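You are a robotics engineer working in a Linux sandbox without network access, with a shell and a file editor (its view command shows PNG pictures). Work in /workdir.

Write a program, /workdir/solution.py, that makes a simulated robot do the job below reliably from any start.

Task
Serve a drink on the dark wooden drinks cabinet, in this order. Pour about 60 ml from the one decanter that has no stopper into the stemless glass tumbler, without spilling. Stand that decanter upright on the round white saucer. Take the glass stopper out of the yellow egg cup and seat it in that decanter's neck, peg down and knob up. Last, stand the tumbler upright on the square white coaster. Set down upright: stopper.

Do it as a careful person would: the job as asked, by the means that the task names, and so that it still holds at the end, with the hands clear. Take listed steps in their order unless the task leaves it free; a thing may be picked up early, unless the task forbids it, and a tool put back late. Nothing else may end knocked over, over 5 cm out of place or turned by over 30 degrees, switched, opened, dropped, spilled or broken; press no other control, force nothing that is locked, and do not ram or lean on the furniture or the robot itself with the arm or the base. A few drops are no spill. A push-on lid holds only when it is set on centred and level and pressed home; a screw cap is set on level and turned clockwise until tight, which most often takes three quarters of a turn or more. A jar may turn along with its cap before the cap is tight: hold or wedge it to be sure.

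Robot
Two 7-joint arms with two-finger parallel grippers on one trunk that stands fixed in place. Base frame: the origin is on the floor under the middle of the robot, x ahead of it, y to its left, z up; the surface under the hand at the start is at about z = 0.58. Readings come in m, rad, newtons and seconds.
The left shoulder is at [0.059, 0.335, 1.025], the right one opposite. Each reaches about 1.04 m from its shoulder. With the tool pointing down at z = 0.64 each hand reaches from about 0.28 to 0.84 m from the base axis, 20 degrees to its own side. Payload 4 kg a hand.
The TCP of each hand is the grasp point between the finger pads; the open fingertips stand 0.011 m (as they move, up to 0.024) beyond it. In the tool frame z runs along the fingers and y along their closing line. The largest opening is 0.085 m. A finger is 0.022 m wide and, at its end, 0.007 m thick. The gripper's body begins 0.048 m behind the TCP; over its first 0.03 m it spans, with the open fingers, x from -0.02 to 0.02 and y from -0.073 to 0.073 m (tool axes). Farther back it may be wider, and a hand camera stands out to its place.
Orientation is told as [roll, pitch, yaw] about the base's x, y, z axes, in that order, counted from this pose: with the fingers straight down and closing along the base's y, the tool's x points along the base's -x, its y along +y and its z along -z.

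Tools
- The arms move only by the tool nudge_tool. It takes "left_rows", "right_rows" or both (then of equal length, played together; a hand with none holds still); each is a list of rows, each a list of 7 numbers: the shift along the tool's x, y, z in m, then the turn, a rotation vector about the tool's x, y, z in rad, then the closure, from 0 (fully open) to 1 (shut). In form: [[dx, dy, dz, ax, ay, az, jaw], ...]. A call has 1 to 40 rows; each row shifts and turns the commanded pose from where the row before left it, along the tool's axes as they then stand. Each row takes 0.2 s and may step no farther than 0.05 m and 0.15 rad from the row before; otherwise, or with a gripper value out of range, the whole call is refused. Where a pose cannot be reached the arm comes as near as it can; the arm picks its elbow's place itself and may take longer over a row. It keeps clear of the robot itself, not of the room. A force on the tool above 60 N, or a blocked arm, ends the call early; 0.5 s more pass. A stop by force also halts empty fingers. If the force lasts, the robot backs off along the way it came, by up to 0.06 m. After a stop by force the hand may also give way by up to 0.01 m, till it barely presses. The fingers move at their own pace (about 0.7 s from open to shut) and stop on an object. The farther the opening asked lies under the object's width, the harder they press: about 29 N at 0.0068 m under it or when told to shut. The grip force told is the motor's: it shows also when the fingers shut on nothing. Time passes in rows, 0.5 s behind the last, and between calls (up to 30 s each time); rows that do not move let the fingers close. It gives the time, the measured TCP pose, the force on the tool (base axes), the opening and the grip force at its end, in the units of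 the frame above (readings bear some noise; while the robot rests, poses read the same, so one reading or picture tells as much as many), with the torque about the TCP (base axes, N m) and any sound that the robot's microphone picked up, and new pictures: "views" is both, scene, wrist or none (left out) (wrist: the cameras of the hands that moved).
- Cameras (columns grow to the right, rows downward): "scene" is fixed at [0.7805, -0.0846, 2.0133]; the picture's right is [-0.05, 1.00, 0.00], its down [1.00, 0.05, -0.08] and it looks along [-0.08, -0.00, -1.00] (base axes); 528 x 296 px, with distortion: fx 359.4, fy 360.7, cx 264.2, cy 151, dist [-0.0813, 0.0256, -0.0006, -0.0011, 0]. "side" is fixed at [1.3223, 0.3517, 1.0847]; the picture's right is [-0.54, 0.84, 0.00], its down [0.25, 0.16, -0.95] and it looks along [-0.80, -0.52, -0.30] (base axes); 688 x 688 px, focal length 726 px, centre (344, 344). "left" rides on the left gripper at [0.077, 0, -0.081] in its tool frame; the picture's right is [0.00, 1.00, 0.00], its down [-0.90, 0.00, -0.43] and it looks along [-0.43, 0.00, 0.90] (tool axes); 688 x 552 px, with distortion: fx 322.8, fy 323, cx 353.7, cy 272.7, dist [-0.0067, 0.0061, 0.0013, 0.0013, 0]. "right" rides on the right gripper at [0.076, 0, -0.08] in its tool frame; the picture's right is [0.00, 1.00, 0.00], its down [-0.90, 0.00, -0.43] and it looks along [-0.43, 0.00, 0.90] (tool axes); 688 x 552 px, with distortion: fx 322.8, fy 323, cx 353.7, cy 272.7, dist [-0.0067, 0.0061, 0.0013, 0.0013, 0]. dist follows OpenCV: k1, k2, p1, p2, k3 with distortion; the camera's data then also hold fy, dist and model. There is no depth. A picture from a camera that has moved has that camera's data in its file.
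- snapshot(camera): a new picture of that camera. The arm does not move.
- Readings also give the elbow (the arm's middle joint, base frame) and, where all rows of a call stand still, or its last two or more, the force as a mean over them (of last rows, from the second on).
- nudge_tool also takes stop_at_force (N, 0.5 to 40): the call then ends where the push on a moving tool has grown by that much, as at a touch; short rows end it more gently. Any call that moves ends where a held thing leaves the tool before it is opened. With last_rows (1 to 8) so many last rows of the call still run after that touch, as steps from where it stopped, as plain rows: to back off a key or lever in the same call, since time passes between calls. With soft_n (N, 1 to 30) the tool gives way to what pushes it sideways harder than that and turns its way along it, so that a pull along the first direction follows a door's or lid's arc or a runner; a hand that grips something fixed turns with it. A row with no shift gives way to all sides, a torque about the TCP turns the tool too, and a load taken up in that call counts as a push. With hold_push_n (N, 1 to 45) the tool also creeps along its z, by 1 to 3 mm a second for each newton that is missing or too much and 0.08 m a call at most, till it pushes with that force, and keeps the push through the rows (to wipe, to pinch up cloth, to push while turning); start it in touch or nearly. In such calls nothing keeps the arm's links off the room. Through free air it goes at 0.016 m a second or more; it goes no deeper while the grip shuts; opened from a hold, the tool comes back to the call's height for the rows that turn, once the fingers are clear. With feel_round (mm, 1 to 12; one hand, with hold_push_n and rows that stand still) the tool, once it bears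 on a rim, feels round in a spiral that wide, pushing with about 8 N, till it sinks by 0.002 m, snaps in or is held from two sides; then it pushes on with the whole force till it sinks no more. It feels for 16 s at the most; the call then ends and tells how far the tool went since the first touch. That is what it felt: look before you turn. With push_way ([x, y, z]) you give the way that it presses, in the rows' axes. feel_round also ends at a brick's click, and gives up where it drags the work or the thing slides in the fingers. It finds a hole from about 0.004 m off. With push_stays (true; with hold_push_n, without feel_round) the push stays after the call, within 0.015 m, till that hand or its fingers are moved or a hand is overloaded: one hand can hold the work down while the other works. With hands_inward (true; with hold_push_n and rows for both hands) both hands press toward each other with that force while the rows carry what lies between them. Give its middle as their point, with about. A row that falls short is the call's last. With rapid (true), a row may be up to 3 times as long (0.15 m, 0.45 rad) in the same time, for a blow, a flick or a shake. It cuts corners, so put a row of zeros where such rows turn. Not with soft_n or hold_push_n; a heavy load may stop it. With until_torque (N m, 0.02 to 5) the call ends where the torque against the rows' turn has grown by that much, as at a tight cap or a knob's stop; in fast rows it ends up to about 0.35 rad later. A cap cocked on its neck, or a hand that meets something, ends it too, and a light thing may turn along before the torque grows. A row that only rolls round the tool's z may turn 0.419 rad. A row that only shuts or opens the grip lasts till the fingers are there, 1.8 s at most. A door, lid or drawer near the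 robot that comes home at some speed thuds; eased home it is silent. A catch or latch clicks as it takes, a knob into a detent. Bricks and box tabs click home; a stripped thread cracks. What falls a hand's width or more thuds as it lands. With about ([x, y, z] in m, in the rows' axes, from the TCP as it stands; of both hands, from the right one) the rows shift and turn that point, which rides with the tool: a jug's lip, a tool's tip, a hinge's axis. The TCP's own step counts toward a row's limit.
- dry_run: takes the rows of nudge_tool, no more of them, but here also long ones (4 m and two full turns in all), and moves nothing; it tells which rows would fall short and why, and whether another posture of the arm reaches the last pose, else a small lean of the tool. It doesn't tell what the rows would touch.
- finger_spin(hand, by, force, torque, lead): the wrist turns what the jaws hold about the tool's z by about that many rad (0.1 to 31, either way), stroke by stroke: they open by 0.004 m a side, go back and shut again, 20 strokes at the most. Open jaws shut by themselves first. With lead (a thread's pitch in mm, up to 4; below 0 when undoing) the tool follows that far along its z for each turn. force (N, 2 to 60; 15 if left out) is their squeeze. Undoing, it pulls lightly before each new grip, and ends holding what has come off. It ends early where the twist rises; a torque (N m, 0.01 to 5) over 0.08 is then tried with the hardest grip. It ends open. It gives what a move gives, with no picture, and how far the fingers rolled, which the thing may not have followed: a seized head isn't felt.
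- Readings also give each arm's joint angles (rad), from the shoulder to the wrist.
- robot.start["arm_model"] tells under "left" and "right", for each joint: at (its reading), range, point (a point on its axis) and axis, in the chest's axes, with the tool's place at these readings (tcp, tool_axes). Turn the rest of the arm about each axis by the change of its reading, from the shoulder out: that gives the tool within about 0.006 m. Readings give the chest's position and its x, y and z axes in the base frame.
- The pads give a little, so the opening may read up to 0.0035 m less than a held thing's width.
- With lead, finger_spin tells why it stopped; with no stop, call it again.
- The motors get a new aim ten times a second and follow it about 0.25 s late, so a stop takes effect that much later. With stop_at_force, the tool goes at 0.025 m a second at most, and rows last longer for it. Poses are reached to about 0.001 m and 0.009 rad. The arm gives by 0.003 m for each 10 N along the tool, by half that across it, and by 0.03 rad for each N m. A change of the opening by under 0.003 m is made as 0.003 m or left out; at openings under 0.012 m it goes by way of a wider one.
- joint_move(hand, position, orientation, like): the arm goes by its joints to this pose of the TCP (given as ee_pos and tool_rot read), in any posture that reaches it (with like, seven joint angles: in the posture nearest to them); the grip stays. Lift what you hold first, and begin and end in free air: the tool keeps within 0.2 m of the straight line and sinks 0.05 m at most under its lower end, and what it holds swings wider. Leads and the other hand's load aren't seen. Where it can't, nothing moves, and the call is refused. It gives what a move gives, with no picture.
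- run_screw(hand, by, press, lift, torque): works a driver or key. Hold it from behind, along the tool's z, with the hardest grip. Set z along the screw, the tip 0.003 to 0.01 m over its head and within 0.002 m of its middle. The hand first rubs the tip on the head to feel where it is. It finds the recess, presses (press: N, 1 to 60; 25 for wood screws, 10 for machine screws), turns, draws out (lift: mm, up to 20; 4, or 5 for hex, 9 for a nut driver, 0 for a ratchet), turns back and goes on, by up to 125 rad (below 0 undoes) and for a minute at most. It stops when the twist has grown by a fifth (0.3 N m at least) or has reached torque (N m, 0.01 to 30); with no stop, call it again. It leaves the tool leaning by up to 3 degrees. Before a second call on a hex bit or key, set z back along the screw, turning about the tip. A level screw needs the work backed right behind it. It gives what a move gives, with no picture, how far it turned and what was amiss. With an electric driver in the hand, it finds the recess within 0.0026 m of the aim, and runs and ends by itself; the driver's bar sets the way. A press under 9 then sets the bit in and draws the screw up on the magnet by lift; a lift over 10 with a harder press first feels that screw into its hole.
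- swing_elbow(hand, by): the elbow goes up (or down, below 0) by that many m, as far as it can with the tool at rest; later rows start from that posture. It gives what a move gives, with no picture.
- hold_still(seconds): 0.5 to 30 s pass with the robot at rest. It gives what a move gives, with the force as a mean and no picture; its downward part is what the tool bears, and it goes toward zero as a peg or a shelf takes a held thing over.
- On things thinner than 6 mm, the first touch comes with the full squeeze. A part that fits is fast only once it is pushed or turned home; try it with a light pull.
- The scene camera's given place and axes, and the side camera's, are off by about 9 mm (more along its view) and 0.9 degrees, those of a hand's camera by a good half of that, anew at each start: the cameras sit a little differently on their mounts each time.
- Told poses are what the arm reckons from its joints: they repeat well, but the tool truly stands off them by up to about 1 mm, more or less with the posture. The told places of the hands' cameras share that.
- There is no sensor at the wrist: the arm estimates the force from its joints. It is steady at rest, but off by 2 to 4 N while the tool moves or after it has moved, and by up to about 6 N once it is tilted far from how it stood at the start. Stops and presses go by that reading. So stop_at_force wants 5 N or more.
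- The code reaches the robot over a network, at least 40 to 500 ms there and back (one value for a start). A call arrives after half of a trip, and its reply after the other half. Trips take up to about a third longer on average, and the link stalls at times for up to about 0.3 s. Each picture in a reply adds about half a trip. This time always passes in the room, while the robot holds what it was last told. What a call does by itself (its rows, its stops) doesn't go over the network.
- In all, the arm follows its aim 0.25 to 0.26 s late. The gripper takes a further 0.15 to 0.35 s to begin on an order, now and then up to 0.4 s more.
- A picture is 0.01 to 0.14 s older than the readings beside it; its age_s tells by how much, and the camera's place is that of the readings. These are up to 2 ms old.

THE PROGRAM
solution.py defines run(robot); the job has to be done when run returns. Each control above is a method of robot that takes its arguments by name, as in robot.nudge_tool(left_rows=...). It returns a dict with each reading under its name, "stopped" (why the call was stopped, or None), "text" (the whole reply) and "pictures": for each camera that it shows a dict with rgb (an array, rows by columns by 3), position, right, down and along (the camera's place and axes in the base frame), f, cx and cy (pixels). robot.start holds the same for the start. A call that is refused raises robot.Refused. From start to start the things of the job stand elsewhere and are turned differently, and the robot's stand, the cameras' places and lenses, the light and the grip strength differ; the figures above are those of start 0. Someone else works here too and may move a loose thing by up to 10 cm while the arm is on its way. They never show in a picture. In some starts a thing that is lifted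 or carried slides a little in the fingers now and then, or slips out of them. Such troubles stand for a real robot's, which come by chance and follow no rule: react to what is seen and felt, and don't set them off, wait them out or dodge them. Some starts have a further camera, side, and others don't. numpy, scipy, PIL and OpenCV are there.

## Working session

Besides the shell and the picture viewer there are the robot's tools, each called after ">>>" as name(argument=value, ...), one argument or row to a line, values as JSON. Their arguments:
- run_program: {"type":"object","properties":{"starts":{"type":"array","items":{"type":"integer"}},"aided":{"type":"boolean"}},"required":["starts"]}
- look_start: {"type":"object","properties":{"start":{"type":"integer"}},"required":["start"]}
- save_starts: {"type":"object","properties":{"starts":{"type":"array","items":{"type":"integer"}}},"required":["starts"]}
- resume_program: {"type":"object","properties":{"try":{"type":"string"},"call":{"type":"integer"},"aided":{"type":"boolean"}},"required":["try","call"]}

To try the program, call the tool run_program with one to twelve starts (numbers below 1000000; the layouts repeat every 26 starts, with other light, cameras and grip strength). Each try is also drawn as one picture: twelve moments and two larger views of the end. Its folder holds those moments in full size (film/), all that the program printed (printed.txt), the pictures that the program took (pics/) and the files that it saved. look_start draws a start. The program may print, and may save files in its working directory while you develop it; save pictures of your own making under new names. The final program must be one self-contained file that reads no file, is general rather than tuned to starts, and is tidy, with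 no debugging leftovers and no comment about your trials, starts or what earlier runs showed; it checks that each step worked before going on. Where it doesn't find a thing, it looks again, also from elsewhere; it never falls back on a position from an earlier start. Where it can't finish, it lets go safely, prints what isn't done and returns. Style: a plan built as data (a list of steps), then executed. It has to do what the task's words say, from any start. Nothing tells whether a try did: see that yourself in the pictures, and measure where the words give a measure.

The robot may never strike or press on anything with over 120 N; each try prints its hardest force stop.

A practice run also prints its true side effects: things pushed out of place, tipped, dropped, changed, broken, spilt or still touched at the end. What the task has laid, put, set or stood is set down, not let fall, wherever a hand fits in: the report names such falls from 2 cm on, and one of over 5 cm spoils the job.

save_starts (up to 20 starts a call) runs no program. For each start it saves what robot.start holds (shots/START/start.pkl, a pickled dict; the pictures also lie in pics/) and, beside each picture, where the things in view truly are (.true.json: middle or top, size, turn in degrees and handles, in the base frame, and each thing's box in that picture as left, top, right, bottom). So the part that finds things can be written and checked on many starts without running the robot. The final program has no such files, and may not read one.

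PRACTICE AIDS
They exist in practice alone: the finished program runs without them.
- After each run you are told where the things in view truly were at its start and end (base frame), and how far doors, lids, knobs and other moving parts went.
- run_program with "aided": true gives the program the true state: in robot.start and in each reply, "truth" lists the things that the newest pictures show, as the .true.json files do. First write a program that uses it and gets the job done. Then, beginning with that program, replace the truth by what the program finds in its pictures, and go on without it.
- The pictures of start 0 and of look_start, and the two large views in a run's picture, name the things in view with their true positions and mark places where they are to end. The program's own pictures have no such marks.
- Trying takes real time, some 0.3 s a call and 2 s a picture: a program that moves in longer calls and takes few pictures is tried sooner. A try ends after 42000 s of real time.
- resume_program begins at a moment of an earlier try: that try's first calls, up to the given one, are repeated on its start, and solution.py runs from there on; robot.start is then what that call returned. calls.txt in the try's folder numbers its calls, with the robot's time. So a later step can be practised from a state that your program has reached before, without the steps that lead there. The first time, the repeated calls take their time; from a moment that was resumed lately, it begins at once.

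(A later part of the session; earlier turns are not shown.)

```bash
cd /workdir && sed -n 300,600p src/h_job.py
```

```text
    def over(self, place):
        """The tool's pose at which the held thing is upright with its foot at a place."""
        axes = righted(self.hands.pose(self.hold.hand)[1], self.hold.up)
        return place - axes @ self.hold.foot, axes

    def lower(self, place, force):
        """Lower the held thing toward a place until it is borne, and tell how far above that place this is."""
        hand, (position, axes) = self.hold.hand, self.over(place)
        heights = [np.inf]
        while len(heights) < 5 and self.hands.touch(hand, position - 0.012 * UP, axes, force, speed=0.008):
            heights.append(self.hands.pose(hand)[0][2] - position[2])
            if heights[-1] < 0.006 or heights[-2] - heights[-1] < 0.002:
                break
        self.check_hold()
        return self.hands.pose(hand)[0][2] - position[2]

    def land(self, place, bearer):
        """Bring the held thing to rest on a place just below it. A peg is tried, lightly, until it finds its hole."""
        pegged = bearer is not None and bearer.shape is DECANTER
        for offset in PROBES if pegged else PROBES[:1]:
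            height = self.lower(place + offset, force=3 if pegged else 6)
            if -0.009 < height < (0.008 if pegged else 0.02):
                return place + offset
            self.hands.glide(self.hold.hand, *self.over(place + offset + (max(height, 0) + 0.007) * UP), speed=0.02)
            if not 0 < height < PEG - 0.005:
                break
        self.hands.glide(self.hold.hand, *self.over(place + 0.05 * UP), speed=0.04)
        self.lost = bearer
        raise Trouble(f"the {self.hold.thing.name} did not come to rest where it should")

    def put(self, way, bearer):
        """Set the held thing down as a way has it, on a bearer or on the cabinet."""
        hand, thing = self.hold.hand, self.hold.thing
        planner, down = self.loaded(hand), way.leg("down")
        place = down.position[0] + down.axes[0] @ way.foot[0]
        watch = partial(self.watch, other(hand), place + (0.02 + 0.3 * thing.height) * UP, (bearer,),
                        unlike=[camera_place(down.position[0], down.axes[0])], hiders=self.planner(hand).swept(way, "above", "down"),
                        **CLOSE_LOOK if thing.shape is STOPPER else {})
        watched = watch(clear_of=planner.swept(way, *(leg.name for leg in way.legs)))
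        if bearer and watched:
            place = place + self.correct(bearer, self.look(other(hand)))
        self.carry(way, "draw", "lift", "carry", "above")
        watched = watched or watch(clear_of=planner.swept(way, "above", "down", "away"))
        cameras = HANDS if watched else (hand, "scene")
        for _ in range(2):
            self.hands.glide(hand, *self.over(place + CARRY_HEIGHTS[0] * UP), speed=0.05)
            views = self.look(*cameras)
            if bearer and bearer.shape is DECANTER:
                place = place + self.correct(bearer, views)
            elif bearer:
                self.confirm(bearer, views)
            self.eyes.see_in_hand(self.hold, views)
        self.hands.glide(hand, *self.over(place + 0.03 * UP), speed=0.02)
        thing.foot = self.land(place, bearer)
        self.let_go()
        self.correct(thing, self.look(*cameras))

    def move(self, thing, choose):
        """Take a thing, unless it is in hand, and set it down; choose gives the option to go by."""
        for holding in (bool(self.hold), True)[bool(self.hold):]:
            option = choose()
            if not len(option.ways):
                if holding and not self.hold.lifted:
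                    self.let_go()
                raise Trouble(f"there is no way to move the {thing.name}")
            if holding:
                self.put(option.ways.best(1), option.bearer)
            else:
                self.take(option.hand, thing, option.ways.best(1))

    def aside(self, thing):
        """The best option to get a held thing out of the hand."""
        if thing.shape is STOPPER:
            return self.delivery(thing, self.things, self.thing("egg cup"))
        return self.delivery(thing, self.things, None, *self.free_spots(thing, 6))

    def free_hands(self):
        if self.hold and self.hold.lifted:
            self.move(self.hold.thing, partial(self.aside, self.hold.thing))
        elif self.hold:
            self.let_go()

    def toward(self, thing, bearer):
        """The best option to bring a thing onto a bearer, or else to where it can be taken anew for that."""
        direct = self.delivery(thing, self.things, bearer)
        if thing.shape is STOPPER:
            return direct if len(direct.ways) or not self.hold else self.aside(thing)
        if direct.cost < DETOUR + 1.5:
            return direct
        spots, prices = self.free_spots(thing, 5)
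        prices = prices + DETOUR + [self.delivery(*self.imagined(thing, spot), bearer).cost for spot in spots]
        return cheapest([direct, self.delivery(thing, self.things, None, spots, prices)])

    def stand(self, thing, on):
        """Stand a thing on another one, and do it again while it is seen to be off the middle."""
        thing, bearer = self.thing(thing), self.thing(on)
        if self.hold and self.hold.thing is not thing:
            self.free_hands()
        for slack in (0.010, 0.010, 0.014, 0.018, None):
            if not self.hold and self.bearer_of(thing) is bearer and apart(thing.foot, bearer.foot) < (slack or 0.02):
                return
            if slack:
                self.move(thing, partial(self.toward, thing, bearer))
        raise Trouble(f"the {thing.name} does not stand on the {bearer.name}")

    # ---- pouring

    @staticmethod
    def gauging(planner, way, tumbler):
        """What the other hand has to keep clear of while this way of pouring is gone, and how it sees the level."""
        return planner.swept(way, "over", "tilt", "pour"), dict(
            target=tumbler.foot + 0.03 * UP, subjects=(tumbler,), hiders=planner.swept(way, "pour"), **LEVEL_LOOK)

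    def pouring(self, tumbler, things):
        """The best option to pour into a tumbler, with the other hand watching, and to set the decanter down."""
        decanter, saucer, options = self.thing("decanter"), self.thing("saucer"), []
        for hand, planner, ways in self.fetching(decanter, things):
            ways = planner.pour(ways.best(80), tumbler)
            prices, untried = np.full(len(ways), np.inf), np.ones(len(ways), bool)
            for _ in range(8):
                if not untried.any() or ways.cost[untried].min() > (ways.cost + prices).min():
                    break
                first = np.flatnonzero(untried)[np.argmin(ways.cost[untried])]
                clear_of, sights = self.gauging(planner, ways[[first]], tumbler)
                alike = (ways.choice == ways.choice[first]).all(axis=1)
                prices[alike] = self.planner(other(hand), clear_of, things).views(**sights).cost.min(initial=np.inf)
                untried &= ~alike
            ways = replace(ways, cost=ways.cost + prices)[np.isfinite(prices)].best(60)
            spots, prices = self.free_spots(decanter, 4)
            options += [Option(hand, planner.set_down(ways, np.array([saucer.seat]), saucer), saucer),
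                        Option(hand, planner.set_down(ways.best(20), spots, None, prices + DETOUR + 0.5), None)]
        return cheapest(options)

    def make_room(self, cost):
        """Move the tumbler to where the pouring costs much less than this, if there is such a place. Tells if it did."""
        tumbler = self.thing("tumbler")
        spots, prices = self.free_spots(tumbler, 6)
        prices = prices + DETOUR + [self.pouring(*self.imagined(tumbler, spot)).cost for spot in spots]
        choose = partial(self.delivery, tumbler, self.things, None, spots, prices)
        if choose().cost >= cost:
            return False
        self.move(tumbler, choose)
        return True

    def ready_to_pour(self, decanter, tumbler):
        """Get the decanter into a hand that can pour from it; returns the way to go on."""
        if self.hold and self.hold.thing is not decanter:
            self.free_hands()
        option = self.pouring(tumbler, self.things)
        if not self.hold and option.cost > DETOUR + 4 + self.setbacks and self.make_room(option.cost):
            option = self.pouring(tumbler, self.things)
        if not self.hold and len(option.ways):
            self.take(option.hand, decanter, option.ways.best(1))
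            option = self.pouring(tumbler, self.things)
        if not len(option.ways):
            self.move(decanter, partial(self.aside, decanter))
            raise Trouble("there was no way to pour from where the things stood")
        return option.ways.best(1)

    def pour(self, ml):
        """Pour from the open decanter into the tumbler."""
        if self.poured > ml - 5:
            return
        tumbler = self.thing("tumbler")
        way = self.ready_to_pour(self.thing("decanter"), tumbler)
        hand, watcher, planner = self.hold.hand, other(self.hold.hand), self.loaded(self.hold.hand)
        legs = ("now", "draw", "lift", "rise", "over")
        if self.watch(watcher, tumbler.foot + 0.05 * UP, (tumbler,), planner.swept(way, *legs),
                      hiders=self.body(hand), dips=(40, 52, 64)):
            self.correct(tumbler, self.look(watcher))
        self.carry(way, *legs)
        clear_of, sights = self.gauging(planner, way, tumbler)
        if not self.watch(watcher, clear_of=clear_of, **sights):
            raise Trouble("the free hand cannot watch the tumbler")
        upright, tilted = way.leg("over").axes[0], way.leg("pour").axes[0]
        side = -np.sign(np.cross(upright @ way.up[0], tilted @ way.up[0]) @ upright[:, 2])
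        tip = partial(self.tip, partial(pouring_pose, upright, self.hold.foot, self.hold.up, tumbler.foot + tumbler.height * UP, side))
        try:
            for tilt, speed in ((0, 12), (55, 12), (FIRST_TILT, 8)):
                tip(tilt, speed)
                views = self.look(watcher)
                self.confirm(tumbler, views)
            self.meter(tip, Gauge(tumbler, views[0]), watcher, ml)
        finally:
            if self.hold:
                tip(min(self.tilt, 55), 12)
                tip(0, 12)

    def tip(self, pose_at, tilt, speed):
        """Tip the decanter over the tumbler to a tilt, at so many degrees a second."""
        count = min(40, 1 + int(abs(tilt - self.tilt) / (speed * ROW_TIME)))
        shares = (1 - np.cos(np.linspace(0, np.pi, count + 1)[1:])) / 2
        stopped = self.hands.trace(self.hold.hand, [pose_at(t) for t in self.tilt + shares * (tilt - self.tilt)])
        self.tilt = tilt
        self.check_hold()
        if stopped:
            raise Trouble(f"the pouring hand was stopped: {stopped}")

    def meter(self, tip, gauge, watcher, ml):
        """Tip on for a thin stream until the level is about to reach the mark; let it settle, and top it up if need be."""
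        while True:
            flow = 0.0
            while self.poured + 1.5 * flow < ml - 1:
                if self.tilt >= LAST_TILT:
                    raise Trouble("too little drink is seen to come")
                wanted, before, since = np.clip((ml - self.poured) / 7, 1.5, 4.5), self.poured, self.hands.time
                step = np.clip(0.1 * flow + 0.2 * (wanted - flow), -0.6, 0.9)
                tip(self.tilt + step, abs(step) / (3.5 * ROW_TIME) + 0.01)
                self.read(gauge, watcher)
                flow += 0.5 * ((self.poured - before) / (self.hands.time - since) - flow)
            running = self.tilt
            tip(running - 7, 15)
            self.hands.wait(3.5)
            self.read(gauge, watcher)
            if self.poured > ml - 5:
                return
            tip(running - 1.5, 4)

    def read(self, gauge, watcher):
        view = self.eyes.look(watcher)
        if not gauge.in_place(view):
            self.lost = self.thing("tumbler")
            raise Trouble("the tumbler has gone from under the lip")
        self.poured = gauge.read(view) or self.poured

    # ---- the course of the job

    def finish(self):
        """Take the hands away."""
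        for hand in HANDS:
            self.park(hand)

    def accomplish(self, step):
        """Do a step, anew after each setback. Tells if it was done."""
        for self.setbacks in range(ATTEMPTS):
            try:
                self.check_hold()
                if self.lost:
                    self.seek(self.lost)
                step.action(self, **step.arguments)
                return True
            except Trouble as trouble:
                print(f"{step.text}: {trouble}")
        return False

    def stand_down(self):
        """Lower what is held straight down until something bears it, and let go."""
        if self.hold:
            position, axes = self.hands.pose(self.hold.hand)
            if self.lower(at_height(position + axes @ self.hold.foot, TOP), force=6) < np.inf:
                self.let_go()

    def give_up(self):
        """Leave everything as safely as may be."""
        for measure in (self.free_hands, self.stand_down, self.finish)[:3 * bool(self.room)]:
            try:
                measure()
            except Trouble as trouble:
                print(trouble)


Step = namedtuple("Step", "text action arguments")
PLAN = [
    Step("find the things on the cabinet", Job.survey, {}),
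    Step("pour about 60 ml into the tumbler", Job.pour, dict(ml=60)),
    Step("stand the decanter on the saucer", Job.stand, dict(thing="decanter", on="saucer")),
    Step("seat the stopper in the decanter", Job.stand, dict(thing="stopper", on="decanter")),
    Step("stand the tumbler on the coaster", Job.stand, dict(thing="tumbler", on="coaster")),
    Step("take the hands clear", Job.finish, {}),
]


def run(robot):
    job = Job(robot)
    for number, step in enumerate(PLAN):
        if not job.accomplish(step):
            job.give_up()
            print("not done:", "; ".join(step.text for step in PLAN[number:]))
            return
    print(f"done, with about {job.poured:.0f} ml in the tumbler")
```

```bash
cd /workdir && cat dev/logger.py dev/build.sh dev/vt.py dev/fake.py dev/fakeall.sh dev/inhand.py; ls runs
```

```text
import pickle, time, traceback, inspect, builtins
NOTES = []
def note(*a): NOTES.append(' '.join(str(x) for x in a))
def print(*a): note('##', *a); builtins.print(*a)
TRUE = {'decanter': 'sherry decanter', 'tumbler': 'tumbler', 'stopper': 'sherry decanter stopper', 'coaster': 'marble coaster', 'saucer': 'saucer', 'egg cup': 'egg cup'}
def mm(v): return '(' + ' '.join('%.1f' % x for x in 1000 * np.asarray(v)) + ')'
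class Logged:
    """dev only: keeps replies, pictures and truth"""
    def __init__(s, robot):
        s.r = robot; s.start = robot.start; s.Refused = robot.Refused; s.log = []; s.shots = []; s.known = []; s.state = {}; s.job = None
        s.keep('start', {}, robot.start)
    def true(s, name):
        return next((t for t in s.known if t['name'] == TRUE.get(name, name)), None)
    def keep(s, name, kw, r):
        s.state.update({k: v for k, v in r.items() if k not in ('pictures', 'truth', 'text')})
        T = r.get('truth') or []
        tag = '/'.join(f.function for f in inspect.stack(0)[2:12] if f.function not in ('call', 'f', '<listcomp>', 'run', 'picture', 'trace', 'plain_run', '<module>', 'accomplish', 'look', 'spied'))
        hold = s.job and s.job.hold
        for t in T:
            old = [o for o in s.known if o['name'] == t['name']]; c = lambda t: np.array(t.get('centre', t.get('top')))
            if old and not (hold and TRUE[hold.thing.name] == t['name']) and t['name'] not in ('blue-rimmed saucer', 'wine glass'):
                o = min(old, key=lambda o: np.linalg.norm(c(o) - c(t)))
                if np.linalg.norm(c(o) - c(t)) > 0.012 and (t['name'] != 'sherry glass' or apart(c(o), c(t)) < 0.11):
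                    note('TRUEMOVE', len(s.log), tag, t['name'], c(o), c(t), 'tilt', t.get('tilt'), 'tcp', np.round([np.linalg.norm(c(o) - s.state[h + '_ee_pos']) for h in HANDS], 2))
        names = {t['name'] for t in T if t['name'] != 'sherry glass'}
        new = [t for t in T if t['name'] == 'sherry glass']
        s.known = [t for t in s.known if t['name'] not in names and not (t['name'] == 'sherry glass' and any(apart(t['centre'], n['centre']) < 0.11 for n in new))] + list(T)
        s.log.append((name, tag, kw, {k: v for k, v in r.items() if k not in ('pictures',)}))
        for c, p in (r.get('pictures') or {}).items():
            s.shots.append(dict(p, rgb=cv2.imencode('.png', p['rgb'])[1], camera=c, tag=tag, call=len(s.log) - 1, truth=T, known=list(s.known), state=dict(s.state),
                                mounts=s.job and dict(s.job.eyes.mounts), things=s.job and [(t.name, t.foot.copy()) for t in s.job.things],
                                hold=hold and (hold.hand, hold.thing.name, hold.foot, hold.up)))
        if r.get('stopped') and ('stop_at_force' not in kw or 'changed by as much' not in r['stopped']): note('STOPPED', len(s.log) - 1, tag, r['stopped'][:150])
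    def __getattr__(s, name):
        def f(**kw):
            r = getattr(s.r, name)(**kw); s.keep(name, kw, r); return r
        return f
def spy(cls, name, say):
    old = getattr(cls, name)
    def spied(self, *a, **k):
        r = old(self, *a, **k)
        try: text = say(self, r, *a, **k)
        except Exception as e: text = None
        if text: note(len(LOG.log) - 1, name, text)
        return r
    setattr(cls, name, spied)
def miss(name, foot):
    t = LOG.true(name)
    return mm((foot - np.array(t.get('centre', t.get('top'))))[:2]) + (' tilt %d' % t['tilt'] if t.get('tilt') else '') if t else ''
def said_hand(e, fit, hold, views):
    p, R = e.hands.pose(hold.hand); t = LOG.true(hold.thing.name); up = R @ hold.up
    return f"{hold.thing.name} {fit:.2f} tilt {np.degrees(np.arccos(min(up[2], 1))):.1f} " + (f"true {t['tilt']} err {mm(p + R @ hold.foot + up * hold.thing.height / 2 - t['centre'])}" if t else '') + f" w {e.hands.width(hold.hand)}"
spy(Eyes, 'find_all', lambda e, r, views: f'{len(views)} views; ' + '; '.join(t.name[:7] + miss(t.name, t.foot) for t in r))
spy(Job, 'confirm', lambda j, r, thing, views: f"{thing.name} {''.join(v.camera[0] for v in views)} fit {j.eyes.place(thing.shape, views, thing.foot, 0.009)[0]:.2f} shift {mm((r - thing.foot)[:2])} err {miss(thing.name, r)}")
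spy(Eyes, 'see_in_hand', said_hand)
spy(Job, 'lower', lambda j, r, *a, **k: '%.1f' % (1000 * r))
spy(Job, 'take', lambda j, r, hand, thing, way: f"{hand} {thing.name} cost {way.cost[0]:.1f} w {j.hands.width(hand)} f {j.hands.readings[hand + '_grip_force']} " + said_hand(j.eyes, 0, j.hold, []))
spy(Job, 'watch', lambda j, r, *a, **k: None if r else 'NOWATCH')
spy(Job, 'seek', lambda j, r, t: t.name + ' err ' + miss(t.name, t.foot))
spy(Job, 'read', lambda j, r, g, w: f"t {j.hands.time:.1f} tilt {j.tilt:.1f} ml {j.poured:.0f} true {(LOG.true('decanter') or {}).get('tilt')}")
plain_run, plain_init = run, Job.__init__
def init(self, robot): plain_init(self, robot); robot.job = self
Job.__init__ = init
def run(robot):
    global LOG
    LOG = Logged(robot)
    try:
        plain_run(LOG)
        for c in (*HANDS, 'scene'): LOG.snapshot(camera=c)
    except Exception:
        print(traceback.format_exc())
    finally:
        note('calls', len(LOG.log), 'pictures', len(LOG.shots), 't', LOG.state['t'], 'cpu', round(time.process_time()))
        for n in TRUE: note('END', n, LOG.true(n) and {k: v for k, v in LOG.true(n).items() if k in ('centre', 'top', 'tilt')})
        pickle.dump(dict(log=LOG.log, shots=LOG.shots), open('dump.pkl', 'wb')); open('notes.txt', 'w').write('\n'.join(NOTES) + '\n')
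#!/bin/bash
cd /workdir
case $1 in
 dev) cat src/[a-h]_*.py dev/logger.py > solution.py;;
 final) cat src/[a-h]_*.py > solution.py;;
esac
python3 -c "import ast;ast.parse(open('/workdir/solution.py').read())" && wc -l solution.py
# vision test helpers
import sys,time; sys.path.insert(0,'/workdir/dev')
import logs
import glob
for _f in sorted(glob.glob('/workdir/src/[a-g]_*.py')): exec(compile(open(_f).read(),_f,'exec'))
STOPPERED=decanter_shape(0.21,True)
SHAPES={x.name:x for x in (DECANTER,TUMBLER,STOPPER,EGG_CUP,SAUCER,COASTER,GLASS)}
exec(open('/workdir/dev/world.py').read())
def tr(s,name,key='known'):
    return [t for t in s[key] if t['name']==name]
def tfoot(t):
    return at_height(t['top'],TOP) if 'top' in t else at_height(t['centre'],t['foot_top_z'][0])
def draw(view,P,im=None,col=(0,0,255),k=1):
    if im is None: im=cv2.resize(view.rgb[:,:,::-1].astype(np.uint8),None,fx=k,fy=k,interpolation=cv2.INTER_CUBIC)
    for u,v in view.project(np.asarray(P).reshape(-1,3))[0]:
        if abs(u)<3000 and abs(v)<3000: cv2.circle(im,(int(((u+.5)*k-.5)*16),int(((v+.5)*k-.5)*16)),14,col,-1,cv2.LINE_AA,4)
    return im
def side(view,foot,w=0.07,z0=-0.01,z1=0.22,s=4000,grid=True):
    d=(foot-view.frame()[0])*[1,1,0]; d/=np.linalg.norm(d); r=np.array([d[1],-d[0],0])
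    a=np.arange(-w,w,1/s); z=np.arange(z1,z0,-1/s)
    P=foot+a[None,:,None]*r+z[:,None,None]*UP
    uv=view.project(P)[0].astype(np.float32)
    im=cv2.remap(view.rgb[:,:,::-1].copy(),uv,None,cv2.INTER_CUBIC).clip(0,255).astype(np.uint8)
    if grid:
      for zz in np.arange(0,z1,0.01):
        y=int((z1-zz)*s); cv2.putText(im,'%d'%round(zz*1000),(2,y+4),0,0.4,(0,0,255))
        for aa in np.arange(-0.06,0.061,0.01): cv2.circle(im,(int((aa+w)*s),y),1,(0,0,255),-1)
    return im
import pickle
MOUNTS=pickle.load(open('/workdir/dev/mounts.pkl','rb'))
def sight(s,foot,z):
    d=foot+z*UP-s['position']; return np.linalg.norm(d),np.degrees(np.arctan2(-d[2],np.hypot(*d[:2]))),d@s['along']/np.linalg.norm(d), (d@s['down'])/(d@s['along'])
NAMES={'decanter':'sherry decanter','tumbler':'tumbler','stopper':'sherry decanter stopper','coaster':'marble coaster','saucer':'saucer','stemmed glass':'sherry glass','egg cup':'sherry decanter stopper'}
def true_foot(s,name):
    f=tfoot(tr(s,NAMES[name])[0]); return at_height(f,TOP) if name=='egg cup' else f
def crop(v,name,foot,up=UP,size=300,over=True,pad=1.25):
    P,N,E=SHAPES[name].outline(foot[None],np.array([up]),v.eye); P=P[0][E[0]]; uv=v.project(P)[0]
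    c=(uv.max(0)+uv.min(0))/2; r=(uv.max(0)-uv.min(0)).max()/2*pad; k=size/2/r
    M=np.array([[k,0,size/2-k*c[0]],[0,k,size/2-k*c[1]]]); im=cv2.warpAffine(v.rgb[:,:,::-1].copy(),M,(size,size),flags=cv2.INTER_CUBIC)
    if over:
        seen=v.at(v.depth,P)[1]
        for q,ok in zip(uv*k+M[:,2],seen): cv2.circle(im,(int(q[0]*16),int(q[1]*16)),18,(0,0,255) if ok else (255,0,0),-1,cv2.LINE_AA,4)
    return im
def grid(ims,cols,out='/tmp/a.png'):
    ims=list(ims)
    while len(ims)%cols: ims.append(ims[0]*0)
    cv2.imwrite(out,np.vstack([np.hstack(ims[i:i+cols]) for i in range(0,len(ims),cols)]))
class Stub(Hands):
    def __init__(s,start): s.arms={h:Arm(start['arm_model'][h],np.array(start['chest position'])) for h in HANDS}
    def set(s,shot): s.readings=shot['state']; s.shot=shot
    def picture(s,c): return logs.dec(s.shot)
def replay(run):
    L,S=logs.load(run); H=Stub(L[0][3]); E=Eyes(H)
    def view(s):
        H.set(s); return E.look(s['camera'])
    return L,S,H,E,view
def toolview(s,mounts):
    s=logs.dec(s); h=s['camera']; p=np.array(s['state'][h+'_ee_pos']); R=axes_of(s['state'][h+'_tool_rot'])
    return View(dict(s,position=(s['position']-p)@R,**{k:s[k]@R for k in ('right','down','along')}),mounts)

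def surveyed(run):
    L,S,H,E,view=replay(run); sv=[s for s in S if 'survey' in s['tag'] and s['camera'] in HANDS]
    scene=view(S[0]); V=[view(s) for s in sv]; E.find_cabinet([scene]); things=E.find_all(V+[scene])
    return L,S,H,E,view,things

def opened(run):
    L,S,H,E,view0=replay(run); E.room=truth_world(next(s['known'] for s in S if s['things'] and len(s['things'])>9 and s['things'][0][0]!='unknown'))[0]
    def view(s):
        E.mounts.update(s['mounts']); return view0(s)
    return L,S,H,E,view
def held(s):
    h,n,foot,up=s['hold']; p=np.array(s['state'][h+'_ee_pos']); R=axes_of(s['state'][h+'_tool_rot']); return p+R@foot,R@up,p,R
def upright(im,v):
    r,d=v.frame()[1][:2]; a=np.degrees(np.arctan2(-r[2],-d[2])); n=im.shape[0]
    return cv2.warpAffine(im,cv2.getRotationMatrix2D((n/2,n/2),-a,1),(n,n))
# kinematic stand-in robot with perfect eyes, for the job logic. args: layouts; env MOVE=seed moves one thing on the way
import sys, os, glob, time, builtins, numpy as np
sys.path.insert(0,'/workdir/dev'); import truth
for _f in sorted(glob.glob('/workdir/src/[a-h]_*.py')): exec(compile(open(_f).read(),_f,'exec'))
exec(open('/workdir/dev/world.py').read())
class Fake:
    class Refused(Exception): pass
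    def __init__(s,i,seed):
        s.start,T=truth.load(i); s.room,s.things=truth_world(T); s.rng=np.random.default_rng([i,seed])
        s.arms={h:Arm(s.start['arm_model'][h],np.array(s.start['chest position'])) for h in HANDS}
        s.q={h:np.array(s.start[h+'_joint angles']) for h in HANDS}; s.w=dict.fromkeys(HANDS,0.085); s.held=None; s.n=0
        s.victim=s.get(s.rng.choice(['decanter','tumbler','saucer','coaster'])) if seed else None
    def get(s,name): return next(t for t in s.things if t.name==name)
    def reply(s,stopped=None):
        r=dict(stopped=stopped,t=s.n); s.n+=1
        for h in HANDS:
            p,R=s.arms[h].pose(s.q[h]); r.update({h+'_ee_pos':p,h+'_tool_rot':angles_of(R),h+'_joint angles':s.q[h],h+'_gripper_width':s.w[h],h+'_ft_force':0,h+'_grip_force':0})
            v=s.victim
            if v and apart(p,v.foot)<0.11 and p[2]<TOP+0.3 and not (s.held and s.held[1] is v):
                for _ in range(200):
                    f=v.foot+s.rng.uniform(0.04,0.1)*level(s.rng.uniform(0,360)); r0=v.shape.bulk[0][0]
                    if s.room.inside(f)>r0+0.01 and apart(f,p)>0.1 and s.room.distance(f[None]+0.004*UP,[t for t in s.things if t is not v],cabinet=False)[0]>r0+0.015:
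                        print('MOVED',v.name); v.foot=f; break
                s.victim=None
        return r
    def hold_still(s,seconds): return s.reply()
    def joint_move(s,hand,position,orientation,like): s.q[hand]=np.array(like); return s.reply()
    def nudge_tool(s,left_rows=None,right_rows=None,stop_at_force=None):
        h='left' if left_rows else 'right'; rows=left_rows or right_rows; assert len(rows)<=40
        p,R=s.arms[h].pose(s.q[h])
        for r in rows:
            assert np.linalg.norm(r[:3])<=0.05 and np.linalg.norm(r[3:6])<=0.15,r
            p=p+R@r[:3]; R=R@turn(r[3:6]); s.q[h]=s.arms[h].approach(s.q[h][None],p[None],R[None],4)[0][0]
            if s.held and s.held[0]==h:
                t=s.held[1]; t.foot=p+R@s.held[2]
                z=max([TOP]+[b.seat[2] for b in s.things if b.name in SEATS and SEATS[b.name].rider==t.name and apart(b.foot,t.foot)<0.02])
                if stop_at_force and t.foot[2]<z+0.002: t.foot[2]=z; return s.reply('touch')
            if r[6]==1 and not s.held:
                for t in s.things:
                    if t.name in GRASPS and apart(t.foot,p)<0.015 and abs(t.foot[2]+GRASPS[t.name].height-p[2])<0.015: s.held=(h,t,(t.foot-p)@R); s.w[h]=GRASPS[t.name].width
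            elif r[6]<1:
                if s.held and s.held[0]==h: s.held=None
                s.w[h]=0.085*(1-r[6])
        return s.reply()
class Sight:
    def __init__(s,eye): s.eye=eye
class Eyes:
    def __init__(s,hands): s.hands=hands; s.f=hands.robot; s.room=s.f.room
    def look(s,c): return Sight(camera_place(*s.hands.pose(c)) if c in HANDS else 2*UP)
    def find_cabinet(s,views): return s.room
    def find_all(s,views): print('views',len(views)); return [Thing(t.shape,t.foot.copy()) for t in s.f.things]
    def place(s,shape,views,about,reach,others=()):
        f=s.f.get(shape.name).foot
        return (1.0,f.copy()) if apart(f,about)<reach+0.005 and abs(f[2]-about[2])<0.004 else (0.0,about)
    def see_in_hand(s,*a): pass
def meter(self,tip,g,w,ml): tip(105,10); self.poured=60
Job.meter=meter; Gauge=lambda *a:None
def spy(name,say):
    old=getattr(Job,name)
    def f(self,*a,**k):
        r=old(self,*a,**k); t=say(self,r,*a)
        if t: print(t)
        return r
    setattr(Job,name,f)
spy('take',lambda j,r,hand,thing,way:f'{hand[0].upper()}:{thing.name[:3]} {way.cost[0]:.1f}')
spy('put',lambda j,r,way,b:f'>{b.name[:3] if b else "cab"}')
spy('watch',lambda j,r,*a:None if r else 'NOWATCH')
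for i in [int(a) for a in sys.argv[1:]] or range(26):
    out=[]; print=lambda *a:out.append(' '.join(map(str,a)))
    f=Fake(i,int(os.environ.get('MOVE',0))); t=time.time(); run(f)
    print=builtins.print
    print(i,f.n,round(time.time()-t),' '.join(o if ': ' not in o or o.startswith('not') else '['+o.split(': ',1)[1][:48]+']' for o in out if not o.startswith('done')),flush=True)
export MALLOC_TRIM_THRESHOLD_=1000000000 MALLOC_MMAP_THRESHOLD_=1000000000 OMP_NUM_THREADS=1 OPENBLAS_NUM_THREADS=1; cd /workdir
(timeout 570 python3 dev/fake.py 0 1 2 3 4 5 6 7 8 9 10 11 12 > /tmp/f1 2>&1 &  timeout 570 python3 dev/fake.py 13 14 15 16 17 18 19 20 21 22 23 24 25 > /tmp/f2 2>&1; wait); cat /tmp/f1 /tmp/f2 | cut -c1-420
exec(open('/workdir/dev/vt.py').read())
name=sys.argv[1]; every=float(sys.argv[2])
for run in sys.argv[3:]:
    L,S=logs.load(run); st={}; last=None; h=None; print(run)
    holds={s['call']:s['hold'] for s in S}
    for i,(n,tag,kw,r) in enumerate(L):
        st.update(r); T=[t for t in r.get('truth') or [] if t['name']==NAMES[name]]
        hs=[h for h in HANDS if T and st[h+'_grip_force']>10 and np.linalg.norm(np.array(T[0]['centre'])-st[h+'_ee_pos'])<0.1]
        if not hs: continue
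        h=hs[0]; R=axes_of(st[h+'_tool_rot']); c=(np.array(T[0]['centre'])-st[h+'_ee_pos'])@R*1000
        if last is None or np.linalg.norm(c-last)>every:
            print('  ',i,'%.0f'%st['t'],tag[:22],np.round(c,0),'tilt',T[0]['tilt'],'w',st[h+'_gripper_width'],'f',st[h+'_grip_force'],'down',np.round(-R[2],2)); last=c
003_start0
004_start0
005_start0
006_start0
007_start0
008_start0
008_start2
008_start3
008_start7
009_start0
010_start0
011_start26
011_start27
011_start30
```

```bash
cd /workdir && cut -c1-200 runs/011_start26/notes.txt | grep -v "^[0-9]* read"; ls runs/011_start26 runs/011_start26/film
```

```text
31 find_all 9 views; egg cup(-1.5 -1.4); saucer(-0.9 -0.8); coaster(0.1 -1.1); decante(-1.3 -1.4); stopper; stopper; stopper(-1.5 -1.4); tumbler(-0.6 -0.1); stemmed; stemmed; stemmed
41 confirm decanter lr fit 0.28 shift (1.1 2.0) err (-0.2 0.7)
45 confirm decanter lr fit 0.23 shift (-0.1 0.2) err (-0.4 0.9)
48 take right decanter cost 4.3 w 0.0336 f 29.8 decanter 0.00 tilt 0.0 true 0 err (-0.4 0.9 -0.5) w 0.0336
51 confirm tumbler l fit 0.31 shift (0.6 -0.6) err (0.0 -0.7)
TRUEMOVE 59 pour/_run_code wine glass [ 0.636 -0.155  0.407] [ 0.721 -0.07   0.407] tilt 0 tcp [np.float64(0.41), np.float64(0.49)]
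TRUEMOVE 59 pour/_run_code wine glass [ 0.636 -0.155  0.407] [0.806 0.014 0.407] tilt 0 tcp [np.float64(0.41), np.float64(0.49)]
TRUEMOVE 59 pour/_run_code wine glass [ 0.636 -0.155  0.407] [0.891 0.099 0.407] tilt 0 tcp [np.float64(0.41), np.float64(0.49)]
59 confirm tumbler l fit 0.38 shift (-1.4 1.9) err (-1.4 1.2)
62 confirm tumbler l fit 0.38 shift (-1.2 1.6) err (-1.2 0.9)
TRUEMOVE 63 tip/pour/_run_code/_run_module_as_main wine glass [ 0.636 -0.155  0.407] [ 0.552 -0.24   0.407] tilt 0 tcp [np.float64(0.41), np.float64(0.35)]
65 confirm tumbler l fit 0.38 shift (-1.2 1.8) err (-1.2 1.1)
TRUEMOVE 125 tip/pour/_run_code/_run_module_as_main wine glass [0.806 0.014 0.407] [0.891 0.099 0.407] tilt 0 tcp [np.float64(0.38), np.float64(0.45)]
129 confirm saucer l fit 0.82 shift (-0.9 -1.2) err (-1.8 -2.1)
TRUEMOVE 130 glide/carry/put/move/stand wine glass [ 0.636 -0.155  0.407] [ 0.552 -0.24   0.407] tilt 0 tcp [np.float64(0.55), np.float64(0.42)]
134 confirm saucer lr fit 0.43 shift (0.0 -0.1) err (-1.8 -2.2)
134 see_in_hand decanter 0.20 tilt 5.8 true 7 err (-10.2 -7.7 -8.8) w 0.0333
138 confirm saucer lr fit 0.41 shift (0.1 0.6) err (-1.6 -1.5)
138 see_in_hand decanter 0.26 tilt 2.2 true 8 err (-10.2 -10.4 -13.5) w 0.0333
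140 lower -8.1
145 confirm decanter lr fit 0.22 shift (-4.0 24.6) err (-5.8 15.5) tilt 8
## stand the decanter on the saucer: the decanter is off its place
## stand the decanter on the saucer: the saucer is not to be found
## stand the decanter on the saucer: the saucer is not to be found
## stand the decanter on the saucer: the saucer is not to be found
## stand the decanter on the saucer: the saucer is not to be found
TRUEMOVE 221 swing/travel/watch/seek wine glass [ 0.636 -0.155  0.407] [ 0.552 -0.24   0.407] tilt 0 tcp [np.float64(0.44), np.float64(0.54)]
## stand the decanter on the saucer: the saucer is not to be found
## stand the decanter on the saucer: the saucer is not to be found
## stand the decanter on the saucer: the saucer is not to be found
## not done: stand the decanter on the saucer; seat the stopper in the decanter; stand the tumbler on the coaster; take the hands clear
calls 268 pictures 95 t 489.9 cpu 35
END decanter {'centre': [0.772, -0.249, 0.691], 'tilt': 8}
END tumbler {'centre': [0.658, -0.01, 0.626], 'tilt': 0}
END stopper {'centre': [0.75, 0.029, 0.651], 'tilt': 0}
END coaster {'centre': [0.572, -0.194, 0.584], 'tilt': 0}
END saucer {'top': [0.772, -0.256, 0.585]}
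END egg cup {'centre': [0.75, 0.029, 0.611], 'tilt': 0}
runs/011_start26:
calls.txt
dump.pkl
film
film.png
notes.txt
pics
printed.txt
solution.py

runs/011_start26/film:
00_0s.png
01_23s.png
02_49s.png
03_100s.png
04_127s.png
05_161s.png
06_201s.png
07_262s.png
08_313s.png
09_374s.png
10_444s.png
11_491s.png
```

```bash
cd /workdir && python3 dev/inhand.py decanter 2.5 runs/011_start26 runs/011_start27 runs/011_start30 2>&1 | cut -c1-150; cat dev/logs.py
```

```text
Traceback (most recent call last):
  File "/workdir/dev/inhand.py", line 4, in <module>
    L,S=logs.load(run); st={}; last=None; h=None; print(run)
        ~~~~~~~~~^^^^^
  File "/workdir/dev/logs.py", line 3, in load
    D=pickle.load(open(f'/workdir/runs/{run}/dump.pkl','rb'))
                  ~~~~^^^^^^^^^^^^^^^^^^^^^^^^^^^^^^^^^^^^^^
FileNotFoundError: [Errno 2] No such file or directory: '/workdir/runs/runs/011_start26/dump.pkl'
import pickle, cv2, numpy as np
def load(run):
    D=pickle.load(open(f'/workdir/runs/{run}/dump.pkl','rb'))
    return D['log'],D['shots']
def dec(s):
    s=dict(s)
    if s['rgb'].ndim<3: s['rgb']=cv2.imdecode(s['rgb'],cv2.IMREAD_COLOR)
    return s
```

```bash
cd /workdir && python3 dev/inhand.py decanter 2.5 011_start26 011_start27 011_start30 2>&1 | cut -c1-150; cut -c1-170 runs/011_start27/notes.txt | grep -v "wine glass" | grep -v "^[0-9]* read"
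```

```text
011_start26
   48 121 grip/take/ready_to_pou [-66.   0.  25.] tilt 0 w 0.0336 f 29.8 down [-0.94  0.01  0.34]
   52 132 glide/carry/pour/_run_ [-56.   1.  44.] tilt 19 w 0.0333 f 29.6 down [-0.94 -0.    0.33]
   53 135 glide/carry/pour/_run_ [-66.   1.  25.] tilt 4 w 0.0327 f 30.0 down [-0.94  0.02  0.35]
   55 141 glide/carry/pour/_run_ [-69.   1.  28.] tilt 1 w 0.0327 f 30.0 down [-0.94  0.    0.34]
   60 153 tip/pour/_run_code/_ru [-70.  -4.  28.] tilt 51 w 0.0339 f 29.9 down [-0.55 -0.82  0.19]
   64 159 wait/pour/_run_code/_r [-70.  -6.  26.] tilt 73 w 0.0348 f 29.6 down [-0.2  -0.98  0.07]
   84 178 tip/meter/pour/_run_co [-70.  -8.  24.] tilt 81 w 0.0351 f 29.7 down [-0.05 -1.    0.02]
   126 226 tip/pour/_run_code/_ru [-72.  -0.  28.] tilt 2 w 0.0327 f 30.1 down [-0.94  0.01  0.34]
   130 238 glide/carry/put/move/s [-74.  -0.  36.] tilt 7 w 0.0333 f 29.6 down [-0.94  0.    0.34]
011_start27
   46 125 grip/take/ready_to_pou [-70.   1.   5.] tilt 0 w 0.0331 f 29.7 down [-1.   -0.    0.08]
   50 137 glide/carry/pour/_run_ [-62.   1.  33.] tilt 27 w 0.0329 f 30.2 down [-1.    0.01  0.08]
   51 140 glide/carry/pour/_run_ [-71.   1.  -1.] tilt 6 w 0.0329 f 29.9 down [-1.   -0.01  0.09]
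   58 158 tip/pour/_run_code/_ru [-74.  -9.   2.] tilt 48 w 0.0355 f 29.4 down [-0.57 -0.82  0.05]
   107 212 read/meter/pour [-74. -10.  -0.] tilt 90 w 0.036 f 29.7 down [ 0.14 -0.99 -0.01]
   184 323 tip/pour/_run_code/_ru [-76.  -0.   3.] tilt 2 w 0.0329 f 30.0 down [-1.    0.    0.08]
011_start30
   43 107 grip/take/ready_to_pou [-69.   0.   6.] tilt 0 w 0.0333 f 32.4 down [-1.   -0.    0.09]
   49 122 glide/carry/pour/_run_ [-80.   0.   5.] tilt 1 w 0.0371 f 31.5 down [-1.   -0.    0.09]
   50 130 glide/carry/pour/_run_ [-76.   0.   4.] tilt 1 w 0.0333 f 31.9 down [-1.    0.    0.08]
   58 147 tip/pour/_run_code/_ru [-75.   5.   4.] tilt 74 w 0.0343 f 31.3 down [-0.21  0.98  0.02]
   73 160 tip/meter/pour/_run_co [-75.   7.   3.] tilt 79 w 0.0347 f 31.8 down [-0.1   1.    0.01]
   103 185 tip/meter/pour/_run_co [-74.  10.   4.] tilt 91 w 0.0357 f 32.3 down [ 0.13  0.99 -0.01]
   129 216 tip/pour/_run_code/_ru [-76.   0.   5.] tilt 2 w 0.0329 f 31.7 down [-1.    0.    0.09]
   134 228 glide/put/move/stand [-77.   0.   8.] tilt 3 w 0.0329 f 31.6 down [-1.   -0.    0.09]
   164 274 grip/take/move/stand [-64.   2.  24.] tilt 2 w 0.0336 f 31.5 down [-0.94 -0.02  0.35]
30 find_all 9 views; egg cup(1.7 1.4); saucer(-0.1 0.3); coaster(-0.0 0.4); decante(-0.6 -0.1); stopper; stopper; stopper(-0.3 -0.6); tumbler(0.2 0.6); stemmed; stemmed; 
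39 confirm decanter lr fit 0.35 shift (-1.5 1.1) err (-2.1 1.0)
43 confirm decanter lr fit 0.35 shift (1.3 1.7) err (-0.7 2.7)
46 take right decanter cost 4.8 w 0.0331 f 29.7 decanter 0.00 tilt 0.0 true 0 err (0.3 1.5 -0.5) w 0.0331
49 confirm tumbler l fit 0.38 shift (-0.4 1.4) err (-0.2 2.0)
57 confirm tumbler l fit 0.48 shift (-0.6 -1.7) err (-0.8 0.3)
60 confirm tumbler l fit 0.49 shift (-0.4 -1.9) err (-0.6 0.1)
63 confirm tumbler l fit 0.47 shift (-0.6 -1.7) err (-0.8 0.3)
## stand the decanter on the saucer: the saucer is not to be seen in its place
208 seek saucer err (-0.4 0.3)
## stand the decanter on the saucer: the saucer is not to be seen in its place
236 seek saucer err (-0.4 0.3)
240 confirm saucer l fit 0.46 shift (-0.3 0.4) err (-0.7 0.7)
245 confirm saucer lr fit 0.40 shift (-0.2 0.0) err (-1.0 0.7)
245 see_in_hand decanter 0.31 tilt 2.5 true 3 err (-0.5 -0.6 1.5) w 0.0329
249 confirm saucer lr fit 0.40 shift (0.0 -0.6) err (-0.7 0.1)
249 see_in_hand decanter 0.31 tilt 0.0 true 0 err (-0.0 -0.3 1.8) w 0.0329
251 lower 4.2
256 confirm decanter lr fit 0.31 shift (3.8 -3.9) err (3.0 -1.2) tilt 2
265 confirm stopper lr fit 0.54 shift (0.5 0.6) err (0.2 -0.0)
269 confirm stopper lr fit 0.53 shift (0.0 0.3) err (0.2 0.3)
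272 take left stopper cost 0.5 w 0.0396 f 30.2 stopper 0.00 tilt 0.0 true 0 err (-0.8 0.3 -0.5) w 0.0396
## seat the stopper in the decanter: joint_move was refused: it found no way there; nothing moved
277 confirm decanter r fit 0.47 shift (5.1 0.4) err (8.1 -0.8) tilt 2
285 confirm decanter lr fit 0.39 shift (-6.5 3.9) err (1.6 3.1) tilt 2
285 see_in_hand stopper 0.41 tilt 0.3 true 0 err (0.9 0.6 0.1) w 0.0396
289 confirm decanter lr fit 0.38 shift (6.6 -4.4) err (8.2 -1.2) tilt 2
289 see_in_hand stopper 0.42 tilt 1.7 true 0 err (0.5 0.4 2.3) w 0.0396
292 lower 28.5
## seat the stopper in the decanter: the stopper did not come to rest where it should
313 seek decanter err (0.7 -0.7) tilt 2
317 confirm decanter r fit 0.28 shift (15.1 -5.4) err (15.7 -6.1) tilt 2
## seat the stopper in the decanter: the decanter is off its place
339 seek decanter err (-0.0 1.4) tilt 2
344 confirm decanter r fit 0.35 shift (4.0 -1.2) err (4.0 0.2) tilt 2
350 confirm decanter lr fit 0.29 shift (0.3 -0.4) err (4.3 -0.2) tilt 2
350 see_in_hand stopper 0.32 tilt 6.1 true 2 err (-1.6 0.8 1.0) w 0.0396
354 confirm decanter lr fit 0.28 shift (-1.8 -1.4) err (2.5 -1.6) tilt 2
354 see_in_hand stopper 0.36 tilt 6.9 true 7 err (0.5 -0.1 -1.0) w 0.0396
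358 lower 12.8
361 lower 12.9
365 lower 12.7
369 lower 13.0
372 lower 13.1
375 lower 1.3
380 confirm stopper lr fit 0.38 shift (0.8 0.5) err (1.2 -0.8) tilt 2
389 confirm tumbler lr fit 0.27 shift (-0.1 -2.1) err (-0.3 -0.1)
393 confirm tumbler lr fit 0.25 shift (0.2 -0.3) err (-0.1 -0.5)
396 take left tumbler cost 1.4 w 0.0772 f 29.9 tumbler 0.00 tilt 0.0 true 0 err (1.4 -0.2 0.0) w 0.0772
399 confirm coaster r fit 0.88 shift (1.2 0.4) err (1.2 0.8)
406 confirm coaster lr fit 0.41 shift (-0.7 -0.4) err (0.5 0.4)
406 see_in_hand tumbler 0.44 tilt 1.2 true 0 err (1.7 0.4 -0.7) w 0.0772
410 confirm coaster lr fit 0.41 shift (-1.1 -0.8) err (0.1 0.1)
410 see_in_hand tumbler 0.44 tilt 0.7 true 1 err (0.9 0.7 -0.4) w 0.0772
412 lower 0.9
417 confirm tumbler lr fit 0.40 shift (-1.4 1.0) err (0.8 0.9)
## done, with about 57 ml in the tumbler
calls 426 pictures 136 t 843.5 cpu 44
END decanter {'centre': [0.681, -0.253, 0.689], 'tilt': 2}
END tumbler {'centre': [0.483, -0.314, 0.634], 'tilt': 0}
END stopper {'centre': [0.681, -0.256, 0.799], 'tilt': 2}
END coaster {'centre': [0.484, -0.315, 0.584], 'tilt': 0}
END saucer {'top': [0.68, -0.252, 0.585]}
END egg cup {'centre': [0.749, 0.028, 0.611], 'tilt': 0}
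```

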